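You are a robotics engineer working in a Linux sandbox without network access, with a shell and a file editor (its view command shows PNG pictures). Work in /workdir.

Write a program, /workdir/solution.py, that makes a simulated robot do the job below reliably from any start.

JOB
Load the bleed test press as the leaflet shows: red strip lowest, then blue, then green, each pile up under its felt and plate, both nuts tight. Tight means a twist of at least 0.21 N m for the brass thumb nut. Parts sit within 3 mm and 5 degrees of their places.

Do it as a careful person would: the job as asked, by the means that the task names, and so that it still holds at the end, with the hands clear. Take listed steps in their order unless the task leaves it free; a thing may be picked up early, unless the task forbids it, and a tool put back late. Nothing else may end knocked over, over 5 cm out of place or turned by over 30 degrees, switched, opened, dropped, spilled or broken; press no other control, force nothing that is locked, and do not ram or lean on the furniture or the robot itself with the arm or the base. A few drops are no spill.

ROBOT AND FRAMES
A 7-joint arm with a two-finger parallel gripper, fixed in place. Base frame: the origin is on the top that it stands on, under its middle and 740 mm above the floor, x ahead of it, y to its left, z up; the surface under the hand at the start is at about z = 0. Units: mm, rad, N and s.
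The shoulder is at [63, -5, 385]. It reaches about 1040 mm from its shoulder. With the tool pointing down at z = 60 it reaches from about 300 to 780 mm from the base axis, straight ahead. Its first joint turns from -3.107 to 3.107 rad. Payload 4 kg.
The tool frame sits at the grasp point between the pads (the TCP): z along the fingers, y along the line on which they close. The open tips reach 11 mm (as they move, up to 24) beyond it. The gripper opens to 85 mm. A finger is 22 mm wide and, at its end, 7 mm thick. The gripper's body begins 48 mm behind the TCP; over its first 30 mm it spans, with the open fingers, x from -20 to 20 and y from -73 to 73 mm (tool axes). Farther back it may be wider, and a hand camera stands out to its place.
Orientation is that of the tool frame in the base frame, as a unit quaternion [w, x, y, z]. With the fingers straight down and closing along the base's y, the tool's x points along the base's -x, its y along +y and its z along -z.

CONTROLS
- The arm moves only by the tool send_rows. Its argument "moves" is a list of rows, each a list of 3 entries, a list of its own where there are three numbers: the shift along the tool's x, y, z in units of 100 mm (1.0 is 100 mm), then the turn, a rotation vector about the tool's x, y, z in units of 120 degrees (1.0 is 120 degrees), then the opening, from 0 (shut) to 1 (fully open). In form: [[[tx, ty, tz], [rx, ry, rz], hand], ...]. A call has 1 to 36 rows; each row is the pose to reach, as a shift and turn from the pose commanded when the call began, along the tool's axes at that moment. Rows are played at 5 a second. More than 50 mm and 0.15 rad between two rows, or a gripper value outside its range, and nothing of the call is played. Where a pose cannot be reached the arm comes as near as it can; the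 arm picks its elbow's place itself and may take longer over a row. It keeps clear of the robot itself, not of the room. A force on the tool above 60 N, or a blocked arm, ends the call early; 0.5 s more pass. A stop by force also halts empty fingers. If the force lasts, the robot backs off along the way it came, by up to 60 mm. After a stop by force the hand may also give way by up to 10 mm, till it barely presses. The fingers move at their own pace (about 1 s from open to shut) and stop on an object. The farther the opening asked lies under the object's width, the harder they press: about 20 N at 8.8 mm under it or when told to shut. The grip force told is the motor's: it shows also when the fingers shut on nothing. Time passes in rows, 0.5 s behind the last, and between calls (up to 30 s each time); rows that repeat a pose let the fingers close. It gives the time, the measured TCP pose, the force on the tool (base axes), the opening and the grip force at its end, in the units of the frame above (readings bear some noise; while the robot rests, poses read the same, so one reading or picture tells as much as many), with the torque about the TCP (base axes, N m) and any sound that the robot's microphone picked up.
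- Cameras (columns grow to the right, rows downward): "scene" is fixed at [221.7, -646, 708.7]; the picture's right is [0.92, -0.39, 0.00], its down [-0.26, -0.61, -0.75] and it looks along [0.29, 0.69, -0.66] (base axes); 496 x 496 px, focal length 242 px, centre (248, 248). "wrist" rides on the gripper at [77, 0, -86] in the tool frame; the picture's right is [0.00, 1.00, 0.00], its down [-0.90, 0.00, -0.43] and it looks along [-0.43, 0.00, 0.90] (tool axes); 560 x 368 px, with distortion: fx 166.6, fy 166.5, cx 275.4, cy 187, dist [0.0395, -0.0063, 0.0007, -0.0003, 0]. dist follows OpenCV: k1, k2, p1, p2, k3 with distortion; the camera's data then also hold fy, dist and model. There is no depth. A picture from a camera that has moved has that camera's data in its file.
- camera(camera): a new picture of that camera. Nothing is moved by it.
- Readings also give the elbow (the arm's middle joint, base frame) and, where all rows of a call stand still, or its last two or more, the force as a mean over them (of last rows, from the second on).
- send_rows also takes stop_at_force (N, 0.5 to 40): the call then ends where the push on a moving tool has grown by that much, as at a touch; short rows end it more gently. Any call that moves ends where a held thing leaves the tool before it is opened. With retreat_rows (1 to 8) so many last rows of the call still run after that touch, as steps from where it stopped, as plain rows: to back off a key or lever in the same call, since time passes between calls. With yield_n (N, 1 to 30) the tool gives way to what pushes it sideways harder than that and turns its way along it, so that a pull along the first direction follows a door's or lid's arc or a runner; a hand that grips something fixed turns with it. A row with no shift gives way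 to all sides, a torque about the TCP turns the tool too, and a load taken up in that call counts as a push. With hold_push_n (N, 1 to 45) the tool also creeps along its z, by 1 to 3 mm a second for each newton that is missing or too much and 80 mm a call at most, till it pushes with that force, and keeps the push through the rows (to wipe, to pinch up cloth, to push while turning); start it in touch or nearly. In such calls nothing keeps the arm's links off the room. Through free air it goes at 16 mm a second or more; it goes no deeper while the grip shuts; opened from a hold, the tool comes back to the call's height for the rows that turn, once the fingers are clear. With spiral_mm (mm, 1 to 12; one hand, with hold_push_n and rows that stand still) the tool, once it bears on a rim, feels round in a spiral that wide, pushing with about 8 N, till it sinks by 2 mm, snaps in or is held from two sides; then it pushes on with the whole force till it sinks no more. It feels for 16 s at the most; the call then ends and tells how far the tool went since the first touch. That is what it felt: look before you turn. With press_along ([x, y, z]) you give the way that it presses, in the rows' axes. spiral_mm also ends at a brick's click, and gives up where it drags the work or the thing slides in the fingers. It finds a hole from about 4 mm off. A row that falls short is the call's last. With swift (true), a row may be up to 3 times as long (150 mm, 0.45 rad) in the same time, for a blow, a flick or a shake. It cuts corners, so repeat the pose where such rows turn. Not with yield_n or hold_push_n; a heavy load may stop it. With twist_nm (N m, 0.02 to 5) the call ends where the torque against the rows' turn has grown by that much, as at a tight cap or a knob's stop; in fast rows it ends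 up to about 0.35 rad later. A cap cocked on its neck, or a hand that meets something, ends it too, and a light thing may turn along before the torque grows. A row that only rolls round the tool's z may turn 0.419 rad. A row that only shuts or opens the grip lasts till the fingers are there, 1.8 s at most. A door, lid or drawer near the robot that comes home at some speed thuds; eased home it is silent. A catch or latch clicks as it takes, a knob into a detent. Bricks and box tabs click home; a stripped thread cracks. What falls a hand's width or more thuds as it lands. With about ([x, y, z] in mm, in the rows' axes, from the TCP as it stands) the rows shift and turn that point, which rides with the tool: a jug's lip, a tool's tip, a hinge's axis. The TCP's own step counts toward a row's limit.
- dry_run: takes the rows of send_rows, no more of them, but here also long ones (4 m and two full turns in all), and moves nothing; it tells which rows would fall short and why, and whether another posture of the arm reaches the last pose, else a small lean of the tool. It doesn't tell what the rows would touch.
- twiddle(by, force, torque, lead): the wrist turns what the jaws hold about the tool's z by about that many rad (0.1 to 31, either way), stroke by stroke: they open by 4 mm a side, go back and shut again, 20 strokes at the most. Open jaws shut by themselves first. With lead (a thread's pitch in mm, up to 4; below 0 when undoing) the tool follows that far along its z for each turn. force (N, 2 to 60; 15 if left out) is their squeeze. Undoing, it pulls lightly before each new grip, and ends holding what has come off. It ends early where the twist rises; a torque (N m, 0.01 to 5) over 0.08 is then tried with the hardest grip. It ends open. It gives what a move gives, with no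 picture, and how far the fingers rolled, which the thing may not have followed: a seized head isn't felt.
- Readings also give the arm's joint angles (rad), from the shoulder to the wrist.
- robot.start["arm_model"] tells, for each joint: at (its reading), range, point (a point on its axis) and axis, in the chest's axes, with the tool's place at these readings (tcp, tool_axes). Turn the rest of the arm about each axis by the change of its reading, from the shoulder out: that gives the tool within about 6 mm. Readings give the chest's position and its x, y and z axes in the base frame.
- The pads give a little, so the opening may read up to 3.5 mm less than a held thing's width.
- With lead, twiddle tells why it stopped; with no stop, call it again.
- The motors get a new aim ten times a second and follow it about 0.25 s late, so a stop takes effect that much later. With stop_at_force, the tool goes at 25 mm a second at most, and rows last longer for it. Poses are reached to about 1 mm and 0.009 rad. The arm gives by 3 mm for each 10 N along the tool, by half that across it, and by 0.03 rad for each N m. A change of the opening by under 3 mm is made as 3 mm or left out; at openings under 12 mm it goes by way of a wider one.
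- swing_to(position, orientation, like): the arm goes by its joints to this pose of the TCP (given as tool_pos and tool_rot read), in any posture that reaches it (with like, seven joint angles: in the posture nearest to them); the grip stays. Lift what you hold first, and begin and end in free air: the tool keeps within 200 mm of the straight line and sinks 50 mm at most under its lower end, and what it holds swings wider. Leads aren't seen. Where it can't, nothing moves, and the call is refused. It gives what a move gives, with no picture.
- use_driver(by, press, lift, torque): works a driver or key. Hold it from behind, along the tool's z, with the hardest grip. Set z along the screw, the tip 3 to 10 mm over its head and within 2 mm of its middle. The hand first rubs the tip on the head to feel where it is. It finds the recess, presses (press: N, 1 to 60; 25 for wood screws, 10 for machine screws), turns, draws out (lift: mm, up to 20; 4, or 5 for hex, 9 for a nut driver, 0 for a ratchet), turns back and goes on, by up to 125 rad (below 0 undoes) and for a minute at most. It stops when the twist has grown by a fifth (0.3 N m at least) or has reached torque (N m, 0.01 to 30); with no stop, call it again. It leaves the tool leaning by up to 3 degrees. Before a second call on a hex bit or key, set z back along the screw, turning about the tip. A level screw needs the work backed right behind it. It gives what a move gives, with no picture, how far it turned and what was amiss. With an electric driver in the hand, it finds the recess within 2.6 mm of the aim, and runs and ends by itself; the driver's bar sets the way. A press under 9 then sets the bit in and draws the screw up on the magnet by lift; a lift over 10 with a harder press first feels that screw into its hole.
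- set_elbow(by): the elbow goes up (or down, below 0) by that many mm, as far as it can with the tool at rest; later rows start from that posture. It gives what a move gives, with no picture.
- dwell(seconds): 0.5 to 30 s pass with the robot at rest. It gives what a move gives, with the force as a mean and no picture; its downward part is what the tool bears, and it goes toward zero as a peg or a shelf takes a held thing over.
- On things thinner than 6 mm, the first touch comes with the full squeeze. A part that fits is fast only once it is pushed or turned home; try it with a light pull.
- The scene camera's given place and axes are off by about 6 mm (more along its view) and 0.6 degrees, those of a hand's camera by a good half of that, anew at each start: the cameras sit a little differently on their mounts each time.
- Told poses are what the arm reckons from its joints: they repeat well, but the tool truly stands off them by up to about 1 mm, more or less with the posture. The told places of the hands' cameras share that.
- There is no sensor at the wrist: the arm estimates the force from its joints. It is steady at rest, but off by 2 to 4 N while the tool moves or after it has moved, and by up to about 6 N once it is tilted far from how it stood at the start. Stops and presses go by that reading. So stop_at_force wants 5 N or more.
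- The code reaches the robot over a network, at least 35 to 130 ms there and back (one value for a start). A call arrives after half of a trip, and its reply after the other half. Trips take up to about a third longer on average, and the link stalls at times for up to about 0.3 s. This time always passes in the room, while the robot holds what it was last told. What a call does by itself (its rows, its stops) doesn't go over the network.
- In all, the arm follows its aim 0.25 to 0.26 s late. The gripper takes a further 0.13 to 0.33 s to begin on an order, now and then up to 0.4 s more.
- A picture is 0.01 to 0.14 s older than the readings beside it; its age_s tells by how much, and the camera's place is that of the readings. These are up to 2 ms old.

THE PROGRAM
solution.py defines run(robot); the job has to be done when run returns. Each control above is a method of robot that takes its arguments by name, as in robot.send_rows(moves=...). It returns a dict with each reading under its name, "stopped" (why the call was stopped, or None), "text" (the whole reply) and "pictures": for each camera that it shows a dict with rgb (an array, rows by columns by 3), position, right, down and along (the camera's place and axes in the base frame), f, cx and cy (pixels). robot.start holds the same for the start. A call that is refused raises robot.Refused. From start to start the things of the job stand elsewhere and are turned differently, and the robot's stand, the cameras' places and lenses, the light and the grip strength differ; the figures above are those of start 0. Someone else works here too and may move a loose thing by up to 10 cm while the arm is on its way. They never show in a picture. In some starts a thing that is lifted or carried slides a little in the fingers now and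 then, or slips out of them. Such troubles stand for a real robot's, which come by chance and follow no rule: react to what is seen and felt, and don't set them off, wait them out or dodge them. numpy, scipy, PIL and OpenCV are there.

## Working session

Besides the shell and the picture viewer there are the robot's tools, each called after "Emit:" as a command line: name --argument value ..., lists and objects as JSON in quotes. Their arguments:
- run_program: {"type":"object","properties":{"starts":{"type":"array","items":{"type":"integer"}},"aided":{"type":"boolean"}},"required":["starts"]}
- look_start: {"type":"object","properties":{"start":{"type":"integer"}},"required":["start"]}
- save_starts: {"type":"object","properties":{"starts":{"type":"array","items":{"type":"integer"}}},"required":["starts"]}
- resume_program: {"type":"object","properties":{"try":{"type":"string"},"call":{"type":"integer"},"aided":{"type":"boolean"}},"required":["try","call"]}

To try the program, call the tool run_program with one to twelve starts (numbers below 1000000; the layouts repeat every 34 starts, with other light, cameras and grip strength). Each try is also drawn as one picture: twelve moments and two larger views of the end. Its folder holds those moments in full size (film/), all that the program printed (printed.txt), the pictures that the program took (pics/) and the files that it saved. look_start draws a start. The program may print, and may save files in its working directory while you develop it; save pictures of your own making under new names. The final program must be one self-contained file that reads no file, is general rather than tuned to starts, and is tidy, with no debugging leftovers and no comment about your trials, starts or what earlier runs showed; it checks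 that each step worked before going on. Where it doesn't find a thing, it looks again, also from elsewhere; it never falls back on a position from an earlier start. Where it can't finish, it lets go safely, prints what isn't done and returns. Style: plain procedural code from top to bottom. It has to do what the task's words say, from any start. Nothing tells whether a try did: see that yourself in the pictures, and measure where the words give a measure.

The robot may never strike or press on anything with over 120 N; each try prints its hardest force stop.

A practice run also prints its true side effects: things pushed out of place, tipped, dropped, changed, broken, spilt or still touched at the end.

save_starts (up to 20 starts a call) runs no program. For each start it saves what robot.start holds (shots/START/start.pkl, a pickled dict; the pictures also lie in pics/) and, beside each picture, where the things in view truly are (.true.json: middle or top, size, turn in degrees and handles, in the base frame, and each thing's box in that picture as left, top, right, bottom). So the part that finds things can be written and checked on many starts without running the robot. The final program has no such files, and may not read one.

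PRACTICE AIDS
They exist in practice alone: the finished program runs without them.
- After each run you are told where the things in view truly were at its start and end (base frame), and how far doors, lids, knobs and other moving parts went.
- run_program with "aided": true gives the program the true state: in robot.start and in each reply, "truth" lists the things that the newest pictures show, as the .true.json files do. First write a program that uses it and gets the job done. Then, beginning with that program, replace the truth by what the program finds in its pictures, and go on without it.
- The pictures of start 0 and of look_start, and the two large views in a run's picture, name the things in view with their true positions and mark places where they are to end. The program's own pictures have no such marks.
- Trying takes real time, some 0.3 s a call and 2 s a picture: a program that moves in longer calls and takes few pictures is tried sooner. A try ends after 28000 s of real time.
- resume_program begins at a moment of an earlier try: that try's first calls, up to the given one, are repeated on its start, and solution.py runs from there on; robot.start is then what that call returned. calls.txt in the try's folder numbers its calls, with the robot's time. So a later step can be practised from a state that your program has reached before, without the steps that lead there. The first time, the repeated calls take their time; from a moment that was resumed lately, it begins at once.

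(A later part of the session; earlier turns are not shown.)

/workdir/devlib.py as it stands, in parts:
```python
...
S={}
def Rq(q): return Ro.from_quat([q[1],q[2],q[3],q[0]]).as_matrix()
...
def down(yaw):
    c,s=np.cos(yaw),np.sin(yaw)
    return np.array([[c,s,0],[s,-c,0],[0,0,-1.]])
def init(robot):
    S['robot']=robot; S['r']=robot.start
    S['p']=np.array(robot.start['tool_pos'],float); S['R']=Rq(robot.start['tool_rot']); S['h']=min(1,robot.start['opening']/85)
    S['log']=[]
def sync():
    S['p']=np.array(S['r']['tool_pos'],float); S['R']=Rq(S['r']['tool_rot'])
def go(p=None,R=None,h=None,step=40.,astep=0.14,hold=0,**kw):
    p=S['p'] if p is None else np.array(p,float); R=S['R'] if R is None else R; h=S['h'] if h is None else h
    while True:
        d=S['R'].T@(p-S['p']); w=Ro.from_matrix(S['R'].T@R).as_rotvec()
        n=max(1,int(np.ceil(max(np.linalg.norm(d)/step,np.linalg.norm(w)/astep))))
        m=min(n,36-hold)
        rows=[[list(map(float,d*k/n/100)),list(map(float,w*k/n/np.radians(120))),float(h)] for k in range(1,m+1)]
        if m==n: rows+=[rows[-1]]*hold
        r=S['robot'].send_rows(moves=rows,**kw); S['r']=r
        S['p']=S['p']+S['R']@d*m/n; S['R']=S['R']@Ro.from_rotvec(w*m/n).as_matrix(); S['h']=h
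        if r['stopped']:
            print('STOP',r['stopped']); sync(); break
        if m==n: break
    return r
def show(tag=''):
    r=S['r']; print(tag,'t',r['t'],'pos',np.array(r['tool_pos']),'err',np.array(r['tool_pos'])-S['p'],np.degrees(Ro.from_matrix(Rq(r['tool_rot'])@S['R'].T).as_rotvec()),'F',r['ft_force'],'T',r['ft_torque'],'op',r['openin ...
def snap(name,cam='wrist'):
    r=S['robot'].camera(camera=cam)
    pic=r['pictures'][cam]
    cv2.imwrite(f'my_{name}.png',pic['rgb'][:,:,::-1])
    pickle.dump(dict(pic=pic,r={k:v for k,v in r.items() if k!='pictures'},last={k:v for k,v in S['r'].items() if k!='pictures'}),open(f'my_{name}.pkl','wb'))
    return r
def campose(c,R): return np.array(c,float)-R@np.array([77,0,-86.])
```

Emit:
run_program --starts '[0]' --aided true

```text
start 0: the program ran to its end; ended at 43 s after 42 calls; force stops 0; side effects: none; picture: runs/004_start0/film.png
truly, at the start (base frame, mm): red carpet strip middle [624.0, 146.0, 23.0], turned -11.0 degrees; white felt pad middle [731.0, 46.0, 19.0], turned -11.0 degrees; clear press plate middle [220.0, 160.0, 20.0], turned 21.0 degrees; blue carpet strip middle [639.0, 223.0, 23.0], turned -11.0 degrees; white felt pad middle [746.0, 123.0, 19.0], turned -11.0 degrees; clear press plate middle [188.0, 244.0, 20.0], turned 21.0 degrees; green carpet strip middle [610.0, 70.0, 23.0], turned -11.0 degrees; white felt pad middle [761.0, 200.0, 19.0], turned -11.0 degrees; clear press plate middle [156.0, 328.0, 20.0], turned 21.0 degrees; blue pressure bar middle [398.0, 330.0, 13.0], turned -9.0 degrees; brass thumb nut middle [350.0, 113.0, 8.0], turned 126.0 degrees; brass thumb nut middle [351.0, -50.0, 8.0], turned 64.0 degrees; leaflet middle [473.0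, 505.0, 133.0], turned 3.0 degrees; bleed test press middle [430.0, 200.0, 55.0], turned 0.0 degrees; plate board middle [188.0, 244.0, 9.0], turned 21.0 degrees; specimen board middle [685.0, 135.0, 9.0], turned -11.0 degrees
truly, at the end (base frame, mm): red carpet strip middle [624.0, 146.0, 23.0], turned -11.0 degrees; white felt pad middle [731.0, 46.0, 19.0], turned -11.0 degrees; clear press plate middle [220.0, 160.0, 20.0], turned 21.0 degrees; blue carpet strip middle [639.0, 223.0, 23.0], turned -11.0 degrees; white felt pad middle [746.0, 123.0, 19.0], turned -11.0 degrees; clear press plate middle [188.0, 244.0, 20.0], turned 21.0 degrees; green carpet strip middle [610.0, 70.0, 23.0], turned -11.0 degrees; white felt pad middle [761.0, 200.0, 19.0], turned -11.0 degrees; clear press plate middle [156.0, 328.0, 20.0], turned 21.0 degrees; blue pressure bar middle [398.0, 330.0, 13.0], turned -9.0 degrees; brass thumb nut middle [350.0, 113.0, 8.0], turned 126.0 degrees; brass thumb nut middle [351.0, -50.0, 8.0], turned 64.0 degrees; plate board middle [188.0, 244.0, 9.0], turned 21.0 degrees; bleed test press middle [430.0, 200.0, 55.0], turned 0.0 degrees
8.78] [-14.22   0.62  -0.06] F [-0.3, 0.1, 0.2] T [-0.16, 0.01, -0.04] op 85.0 0.0 q [-0.07  1.59 -2.08  1.72  1.53  1.71  3.06]
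 t 10.4 pos [455.8 335.  252.9] err [-114.2   -77.4     9.18] [-14.06   0.62  -0.06] F [1.2, -0.7, 0.7] T [-0.02, 0.15, 0.03] op 85.0 0.0 q [-0.02  1.66 -2.2   1.71  1.61  1.84  3.06]
 t 11.4 pos [456.4 325.9 243.4] err [-113.6   -46.5    79.68] [-14.13   0.55  -0.68] F [1.3, 0.6, 0.7] T [-0.23, 0.37, 0.0] op 85.0 0.1 q [-0.02  1.71 -2.23  1.74  1.64  1.88  3.06]
 t 12.8 pos [355.7 328.8 253.5] err [-114.3   -43.6    79.78] [-14.22   0.35  -0.83] F [0.9, -0.3, -0.2] T [0.13, 0.34, 0.01] op 85.0 0.1 q [-0.04  1.54 -2.08  2.    1.48  1.69  2.72]
 t 14.2 pos [255.6 327.6 244.8] err [-114.4   -44.8    81.08] [-14.06   0.35  -0.83] F [0.9, -0.6, -0.2] T [0.33, 0.32, 0.03] op 85.0 0.2 q [ 0.09  1.48 -2.06  2.24  1.45  1.64  2.34]
 t 16.2 pos [315.2 181.7 370. ] err [-114.8  -18.3  120. ] [-13.97   0.49  -0.49] F [-1.0, 1.2, -1.2] T [-0.05, -0.16, -0.09] op 85.0 0.1 q [-0.07  1.01 -1.91  1.78  0.86  1.97  2.82]
 t 17.4 pos [313.8 157.  273.2] err [-116.2  -43.   123.2] [-14.3    0.33  -0.57] F [0.4, 0.9, 0.3] T [0.08, -0.02, -0.02] op 85.0 0.0 q [-0.12  1.15 -1.8   2.02  0.99  1.81  2.74]
 t 18.7 pos [314.7 219.7 236.7] err [-115.3  -50.3  106.7] [-14.3    0.49  -0.41] F [0.1, -0.5, -0.4] T [0.19, 0.0, -0.01] op 85.0 0.1 q [ 0.06  1.21 -1.68  1.93  1.08  1.77  2.69]
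 t 23.0 pos [314.6 157.1 272.9] err [-115.4  -42.9  122.9] [-14.25   0.69  -0.8 ] F [-0.8, 0.6, 0.4] T [0.09, -0.08, -0.02] op 85.0 0.1 q [-0.17  0.81 -1.48  2.01  0.84  1.46  1.46]
 t 25.8 pos [324.6 263.1 163.6] err [-115.4  -66.9   93.6] [-14.25   0.8   -0.69] F [-0.8, 0.6, -0.6] T [0.04, -0.16, 0.01] op 85.0 0.0 q [ 0.22  1.05 -1.2   1.86  1.04  1.34  1.29]
 t 30.4 pos [272.5  33.7 190.6] err [-117.5  -66.3  150.6] [-14.25   0.8   -0.69] F [-0.6, -0.1, 0.4] T [0.08, -0.07, 0.05] op 85.0 0.0 q [-0.45  0.89 -1.45  2.43  1.07  1.24  1.34]
 t 35.0 pos [542.6  80.  196.8] err [-117.4  -66.   136.8] [-14.25   0.8   -0.69] F [-0.2, 0.7, -1.3] T [-0.06, -0.09, 0.0] op 85.0 0.0 q [-0.3   1.15 -1.31  1.55  1.22  1.57  1.98]
 t 36.5 pos [642.8  52.9 202.9] err [-117.2  -67.1  142.9] [-14.25   0.92  -0.69] F [-0.6, 0.5, -0.7] T [0.0, -0.08, 0.07] op 85.0 0.1 q [-0.24  1.22 -1.26  1.16  1.28  1.64  2.3 ]
 t 42.4 pos [124.1 184.3 195.5] err [-115.9  -59.7  115.5] [-14.36   0.69  -0.57] F [-0.3, -0.4, -0.7] T [0.14, -0.04, 0.0] op 85.0 0.0 q [ 0.45  0.75 -1.28  2.35  0.8   1.02  0.81]
```

```bash
cd /workdir; head -c 6000 runs/004_start0/printed.txt; ls runs/004_start0 runs/004_start0/*/ | head -80; head -20 runs/004_start0/calls.txt | cut -c1-300
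```

```text
[{'name': 'red carpet strip', 'centre': [624.0, 146.0, 23.0], 'size': [90.0, 40.0, 11.0], 'yaw': -11.0, 'tilt': 0, 'foot_top_z': [17.0, 28.0]}, {'name': 'white felt pad', 'centre': [731.0, 46.0, 19.0], 'size': [90.0, 40.0, 4.0], 'yaw': -11.0, 'tilt': 0, 'foot_top_z': [17.0, 21.0]}]
t: 1.2
tool_pos: [429.4, 200.3, 299.5]
tool_rot: [0.0, 0.001, 1.0, 0.002]
ft_force: [0.9, 0.1, -0.6]
ft_torque: [-0.08, 0.21, 0.07]
opening: 85.0
grip_force: 0.1
joint angles: [0.349, 0.386, -0.195, 1.752, 0.084, 1.011, 2.566]
elbow: [209.1, 48.0, 775.1]
joints allow a turn about the tool's z of: [6.283, -1.571]
chest position: [0.2, 0.0, 384.6]
chest axes: [[1.0, 0.0, 0.0], [0.0, 1.0, 0.0], [0.0, 0.0, 1.0]]
['stopped', 'text', 't', 'tool_pos', 'tool_rot', 'ft_force', 'ft_torque', 'opening', 'grip_force', 'joint angles', 'elbow', "joints allow a turn about the tool's z of", 'chest position', 'chest axes', 'truth', 'pictures'] []
taken
['stopped', 'text', 'taken', 'truth', 'pictures']
 t 4.7 pos [430.4 200.  300.1] err [0.4 0.  0.1] [ 0.41  0.08 -0.16] F [-0.3, -1.1, -1.0] T [0.23, -0.03, 0.0] op 85.0 0.0 q [-0.19  1.33 -2.    1.73  1.24  1.93  3.06]
 t 6.1 pos [455.5 307.8 270. ] err [-17.5  -74.6   16.28] [-14.3    0.23  -0.18] F [-0.2, -0.4, 0.8] T [0.04, 0.13, -0.12] op 85.0 0.1 q [-0.04  1.67 -2.28  1.74  1.59  1.93  3.06]
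 t 7.5 pos [352.  335.3 253.6] err [-18.   -77.1    9.88] [-14.22   0.2   -0.36] F [0.7, -0.2, 0.8] T [0.1, 0.19, -0.02] op 85.0 0.0 q [-0.02  1.55 -2.08  2.    1.48  1.69  2.72]
 t 9.1 pos [452.6 334.2 252.5] err [-17.4  -78.2    8.78] [-14.22   0.62  -0.06] F [-0.3, 0.1, 0.2] T [-0.16, 0.01, -0.04] op 85.0 0.0 q [-0.07  1.59 -2.08  1.72  1.53  1.71  3.06]
 t 10.4 pos [455.8 335.  252.9] err [-114.2   -77.4     9.18] [-14.06   0.62  -0.06] F [1.2, -0.7, 0.7] T [-0.02, 0.15, 0.03] op 85.0 0.0 q [-0.02  1.66 -2.2   1.71  1.61  1.84  3.06]
 t 11.4 pos [456.4 325.9 243.4] err [-113.6   -46.5    79.68] [-14.13   0.55  -0.68] F [1.3, 0.6, 0.7] T [-0.23, 0.37, 0.0] op 85.0 0.1 q [-0.02  1.71 -2.23  1.74  1.64  1.88  3.06]
 t 12.8 pos [355.7 328.8 253.5] err [-114.3   -43.6    79.78] [-14.22   0.35  -0.83] F [0.9, -0.3, -0.2] T [0.13, 0.34, 0.01] op 85.0 0.1 q [-0.04  1.54 -2.08  2.    1.48  1.69  2.72]
 t 14.2 pos [255.6 327.6 244.8] err [-114.4   -44.8    81.08] [-14.06   0.35  -0.83] F [0.9, -0.6, -0.2] T [0.33, 0.32, 0.03] op 85.0 0.2 q [ 0.09  1.48 -2.06  2.24  1.45  1.64  2.34]
 t 16.2 pos [315.2 181.7 370. ] err [-114.8  -18.3  120. ] [-13.97   0.49  -0.49] F [-1.0, 1.2, -1.2] T [-0.05, -0.16, -0.09] op 85.0 0.1 q [-0.07  1.01 -1.91  1.78  0.86  1.97  2.82]
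 t 17.4 pos [313.8 157.  273.2] err [-116.2  -43.   123.2] [-14.3    0.33  -0.57] F [0.4, 0.9, 0.3] T [0.08, -0.02, -0.02] op 85.0 0.0 q [-0.12  1.15 -1.8   2.02  0.99  1.81  2.74]
 t 18.7 pos [314.7 219.7 236.7] err [-115.3  -50.3  106.7] [-14.3    0.49  -0.41] F [0.1, -0.5, -0.4] T [0.19, 0.0, -0.01] op 85.0 0.1 q [ 0.06  1.21 -1.68  1.93  1.08  1.77  2.69]
 t 23.0 pos [314.6 157.1 272.9] err [-115.4  -42.9  122.9] [-14.25   0.69  -0.8 ] F [-0.8, 0.6, 0.4] T [0.09, -0.08, -0.02] op 85.0 0.1 q [-0.17  0.81 -1.48  2.01  0.84  1.46  1.46]
 t 25.8 pos [324.6 263.1 163.6] err [-115.4  -66.9   93.6] [-14.25   0.8   -0.69] F [-0.8, 0.6, -0.6] T [0.04, -0.16, 0.01] op 85.0 0.0 q [ 0.22  1.05 -1.2   1.86  1.04  1.34  1.29]
 t 30.4 pos [272.5  33.7 190.6] err [-117.5  -66.3  150.6] [-14.25   0.8   -0.69] F [-0.6, -0.1, 0.4] T [0.08, -0.07, 0.05] op 85.0 0.0 q [-0.45  0.89 -1.45  2.43  1.07  1.24  1.34]
 t 35.0 pos [542.6  80.  196.8] err [-117.4  -66.   136.8] [-14.25   0.8   -0.69] F [-0.2, 0.7, -1.3] T [-0.06, -0.09, 0.0] op 85.0 0.0 q [-0.3   1.15 -1.31  1.55  1.22  1.57  1.98]
 t 36.5 pos [642.8  52.9 202.9] err [-117.2  -67.1  142.9] [-14.25   0.92  -0.69] F [-0.6, 0.5, -0.7] T [0.0, -0.08, 0.07] op 85.0 0.1 q [-0.24  1.22 -1.26  1.16  1.28  1.64  2.3 ]
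 t 42.4 pos [124.1 184.3 195.5] err [-115.9  -59.7  115.5] [-14.36   0.69  -0.57] F [-0.3, -0.4, -0.7] T [0.14, -0.04, 0.0] op 85.0 0.0 q [ 0.45  0.75 -1.28  2.35  0.8   1.02  0.81]
runs/004_start0:
calls.txt
film
film.png
my_a.pkl
my_a.png
my_bar.pkl
my_bar.png
my_felt.pkl
my_felt.png
my_leaf0.pkl
my_leaf0.png
my_leaf1.pkl
my_leaf1.png
my_leaf2.pkl
my_leaf2.png
my_leaf3.pkl
my_leaf3.png
my_leaf4.pkl
my_leaf4.png
my_leaf5.pkl
my_leaf5.png
my_leaf6.pkl
my_leaf6.png
my_nut.pkl
my_nut.png
my_plate.pkl
my_plate.png
my_press0.pkl
my_press0.png
my_press1.pkl
my_press1.png
my_press2.pkl
my_press2.png
my_strip.pkl
my_strip.png
pics
printed.txt
solution.py

runs/004_start0/film/:
00_0s.png
01_6s.png
02_6s.png
03_11s.png
04_17s.png
05_23s.png
06_23s.png
07_29s.png
08_35s.png
09_41s.png
10_41s.png
11_43s.png

runs/004_start0/pics/:
000_scene.json
000_scene.png
000_wrist.json
000_wrist.png
002_wrist.json
002_wrist.png
006_wrist.json
006_wrist.png
008_wrist.json
008_wrist.png
010_wrist.json
010_wrist.png
012_wrist.json
012_wrist.png
015_wrist.json
015_wrist.png
017_wrist.json
017_wrist.png
019_wrist.json
019_wrist.png
023_wrist.json
023_wrist.png
025_wrist.json
025_wrist.png
029_wrist.json
1 1.2 s send_rows
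2 1.4 s camera
3 4.7 s send_rows
4 6.1 s send_rows
5 6.3 s camera
6 7.5 s send_rows
7 7.7 s camera
8 9.1 s send_rows
9 9.2 s camera
10 10.4 s send_rows
11 10.5 s camera
12 11.4 s send_rows
13 11.5 s camera
14 12.8 s send_rows
15 13.0 s camera
16 14.2 s send_rows
17 14.3 s camera
18 16.2 s send_rows
19 17.4 s send_rows
20 17.5 s camera
```

```bash
cd /workdir; python3 - <<'E'
s=open('devlib.py').read()
s=s.replace("""        if m==n: break
""","""        if np.linalg.norm(np.array(r['tool_pos'])-S['p'])>6 or np.linalg.norm(Ro.from_matrix(Rq(r['tool_rot'])@S['R'].T).as_rotvec())>0.04:
            print('SHORT',r['text']); sync(); break
        if m==n: break
""")
open('devlib.py','w').write(s)
E
cat devlib.py > solution.py; cat >> solution.py <<'E'
def run(robot):
    init(robot)
    r=go([430,200,300])
    go([430,200,300],down(np.pi/2)); show()
    go([430,200,300],down(0)); show()
    go([430,200,300],down(-np.pi/2)); show()
    R=Ro.from_rotvec([np.radians(30),0,0]).as_matrix()@down(-np.pi/2)
    for i,c in enumerate([(473,270,280),(370,320,280),(470,320,280),(570,320,280),(570,290,190),(470,290,200),(370,290,190)]):
        go(campose(c,R),R); show(); snap(f'leaf{i}')
    go([430,200,250],down(-np.pi/2)); show()
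    go([430,200,150],down(-np.pi/2)); show(); snap('press0')
    go([430,260,130],down(-np.pi/2)); show(); snap('press1')
    go([430,200,150],down(-np.pi/2))
    go([430,200,150],down(0)); show(); snap('press2')
    go([430,330,150]); go([360,330,70]); show(); snap('bar')
    go([360,330,150]);go([310,113,150]);go([310,113,40]);show(); snap('nut')
    go([310,113,150]);go([580,146,150]);go([580,146,60]);show(); snap('strip')
    go([700,120,60]);show(); snap('felt')
    go([660,146,160]);go([240,244,160]);go([200,244,80]);show(); snap('plate')
    go([220,200,60],down(np.pi/2));show(); snap('plate2')
E
```

```text
(no output)
```

Emit:
run_program --starts '[0]' --aided true

```text
start 0: the program ran to its end; ended at 52 s after 45 calls; force stops 0; side effects: none; picture: runs/005_start0/film.png
truly, at the start (base frame, mm): red carpet strip middle [624.0, 146.0, 23.0], turned -11.0 degrees; white felt pad middle [731.0, 46.0, 19.0], turned -11.0 degrees; clear press plate middle [220.0, 160.0, 20.0], turned 21.0 degrees; blue carpet strip middle [639.0, 223.0, 23.0], turned -11.0 degrees; white felt pad middle [746.0, 123.0, 19.0], turned -11.0 degrees; clear press plate middle [188.0, 244.0, 20.0], turned 21.0 degrees; green carpet strip middle [610.0, 70.0, 23.0], turned -11.0 degrees; white felt pad middle [761.0, 200.0, 19.0], turned -11.0 degrees; clear press plate middle [156.0, 328.0, 20.0], turned 21.0 degrees; blue pressure bar middle [398.0, 330.0, 13.0], turned -9.0 degrees; brass thumb nut middle [350.0, 113.0, 8.0], turned 126.0 degrees; brass thumb nut middle [351.0, -50.0, 8.0], turned 64.0 degrees; leaflet middle [473.0, 505.0, 133.0], turned 3.0 degrees; bleed test press middle [430.0, 200.0, 55.0], turned 0.0 degrees; plate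 board middle [188.0, 244.0, 9.0], turned 21.0 degrees; specimen board middle [685.0, 135.0, 9.0], turned -11.0 degrees
truly, at the end (base frame, mm): red carpet strip middle [624.0, 146.0, 23.0], turned -11.0 degrees; white felt pad middle [731.0, 46.0, 19.0], turned -11.0 degrees; clear press plate middle [220.0, 160.0, 20.0], turned 21.0 degrees; blue carpet strip middle [639.0, 223.0, 23.0], turned -11.0 degrees; white felt pad middle [746.0, 123.0, 19.0], turned -11.0 degrees; clear press plate middle [188.0, 244.0, 20.0], turned 21.0 degrees; green carpet strip middle [610.0, 70.0, 23.0], turned -11.0 degrees; white felt pad middle [761.0, 200.0, 19.0], turned -11.0 degrees; clear press plate middle [156.0, 328.0, 20.0], turned 21.0 degrees; blue pressure bar middle [398.0, 330.0, 13.0], turned -9.0 degrees; brass thumb nut middle [350.0, 113.0, 8.0], turned 126.0 degrees; brass thumb nut middle [351.0, -50.0, 8.0], turned 64.0 degrees; plate board middle [188.0, 244.0, 9.0], turned 21.0 degrees; bleed test press middle [430.0, 200.0, 55.0], turned 0.0 degrees; leaflet middle [473.0, 505.0, 133.0], turned 3.0 degrees
0.7, 0.6, 0.1] T [-0.11, 0.36, -0.03] op 85.0 0.1 q [ 0.93  0.7   0.55  1.64 -1.09  0.92 -1.38]
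 t 16.3 pos [570.  429.9 243.5] err [ 0.    0.22 -0.52] [-0.08  0.19  0.22] F [-0.2, -0.5, -0.1] T [0.09, 0.1, -0.14] op 85.0 0.1 q [ 0.78  0.87  0.57  1.29 -1.06  1.1  -1.47]
 t 17.7 pos [570.3 399.8 153.8] err [ 0.3   0.12 -0.22] [0.1  0.06 0.1 ] F [0.8, 0.1, 0.4] T [-0.03, 0.37, 0.06] op 85.0 0.2 q [ 0.72  0.97  0.5   1.41 -1.19  0.97 -1.23]
 t 19.2 pos [469.6 399.5 164.1] err [-0.4  -0.18  0.08] [ 0.02 -0.02  0.08] F [1.3, -1.3, -0.2] T [0.2, 0.31, 0.0] op 85.0 0.1 q [ 0.83  0.81  0.46  1.76 -1.28  0.81 -1.09]
 t 20.6 pos [369.4 399.4 154.9] err [-0.6  -0.28  0.88] [-0.   -0.16 -0.04] F [1.4, -0.5, 0.5] T [0.1, 0.36, 0.05] op 85.0 0.1 q [ 0.93  0.71  0.38  2.05 -1.52  0.64 -0.87]
 t 22.6 pos [430.3 200.2 250.3] err [0.3 0.2 0.3] [0.32 0.16 0.16] F [-0.7, 0.7, -0.9] T [-0.1, -0.01, 0.09] op 85.0 0.0 q [ 1.13  0.59  0.96  1.85 -0.57  1.   -1.5 ]
 t 23.9 pos [430.2 200.  149.9] err [ 0.2  0.  -0.1] [ 0.08  0.24 -0.  ] F [-0.6, 0.5, 0.0] T [0.03, 0.05, -0.01] op 85.0 0.1 q [ 1.02  0.76  0.81  1.95 -0.79  0.79 -1.33]
 t 25.2 pos [429.8 260.4 129.7] err [-0.2  0.4 -0.3] [0.08 0.24 0.08] F [-0.1, 0.0, -0.4] T [0.07, -0.04, 0.07] op 85.0 0.0 q [ 1.1   0.84  0.78  1.85 -0.82  0.81 -1.46]
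 t 29.4 pos [430.5 199.9 150. ] err [ 0.5 -0.1  0. ] [0.   0.11 0.11] F [-0.4, -0.5, 0.1] T [0.18, -0.16, -0.04] op 85.0 0.0 q [ 0.75  0.65  0.37  1.94 -0.39  0.62 -0.12]
 t 32.2 pos [359.5 329.9  70.1] err [-0.5 -0.1  0.1] [-0.11  0.11 -0.11] F [-0.1, -0.4, -0.8] T [0.04, 0.1, 0.05] op 85.0 0.1 q [ 1.03  0.86  0.3   1.87 -0.5   0.49 -0.38]
 t 36.6 pos [310.8 113.3  39.6] err [ 0.8  0.3 -0.4] [-0.11  0.23 -0.23] F [-0.2, 0.7, -0.1] T [-0.05, 0.02, 0.06] op 85.0 0.1 q [ 0.35  0.86 -0.1   2.42 -0.53 -0.15  0.12]
 t 41.4 pos [579.5 146.8  59.8] err [-0.5  0.8 -0.2] [ 0.    0.23 -0.11] F [-0.6, -0.7, 0.1] T [0.1, -0.04, 0.11] op 85.0 0.0 q [ 0.47  1.    0.34  1.52 -0.44  0.7   0.07]
 t 43.0 pos [700.3 119.8  59.8] err [ 0.3 -0.2 -0.2] [ 0.    0.34 -0.11] F [0.4, 0.0, -1.0] T [-0.1, 0.1, 0.05] op 85.0 0.0 q [ 0.33  1.2   0.38  0.98 -0.42  1.03  0.03]
 t 48.8 pos [199.5 243.5  79.6] err [-0.5 -0.5 -0.4] [-0.23 -0.   -0.11] F [-0.8, -0.4, -0.7] T [0.04, -0.14, 0.0] op 85.0 0.0 q [ 1.07  0.71  0.03  2.41 -0.67  0.03 -0.38]
 t 52.0 pos [219.7 200.3  59.8] err [-0.3  0.3 -0.2] [-0.08  0.24  0.08] F [0.5, 0.7, 0.0] T [-0.15, 0.03, 0.04] op 85.0 0.1 q [ 0.92  0.79  0.04  2.48  0.21 -0.13  0.48]
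```

```bash
cd /workdir; cat > mont.py <<'E'
import sys,cv2,numpy as np
# mont.py out cols scale files...
out,cols,sc=sys.argv[1],int(sys.argv[2]),float(sys.argv[3])
ims=[]
for f in sys.argv[4:]:
    im=cv2.imread(f); im=cv2.resize(im,None,fx=sc,fy=sc,interpolation=cv2.INTER_CUBIC if sc>1 else cv2.INTER_AREA)
    cv2.putText(im,f.split('/')[-1][:-4],(4,im.shape[0]-8),0,0.6,(0,255,255),1); ims.append(im)
H=max(i.shape[0] for i in ims);W=max(i.shape[1] for i in ims)
ims=[cv2.copyMakeBorder(i,0,H-i.shape[0],0,W-i.shape[1],0) for i in ims]
while len(ims)%cols: ims.append(ims[0]*0)
cv2.imwrite(out,np.vstack([np.hstack(ims[i:i+cols]) for i in range(0,len(ims),cols)]))
E
python3 - <<'E'
import cv2,numpy as np
ims=[cv2.resize(cv2.imread(f'/workdir/runs/005_start0/my_leaf{i}.png')[::-1,::-1],None,fx=1.7,fy=1.7,interpolation=cv2.INTER_CUBIC) for i in (1,3,2,5,6,4)]
cv2.imwrite('/workdir/pics/a.png',np.vstack([np.hstack(ims[i:i+2]) for i in (0,2,4)]))
E
cd runs/005_start0; python3 ../../mont.py ../../pics/b.png 2 1.7 my_press0.png my_press1.png my_press2.png my_bar.png my_nut.png my_strip.png;python3 ../../mont.py ../../pics/c.png 2 1.7 my_felt.png my_plate.png my_plate2.png
```

```text
(no output)
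```

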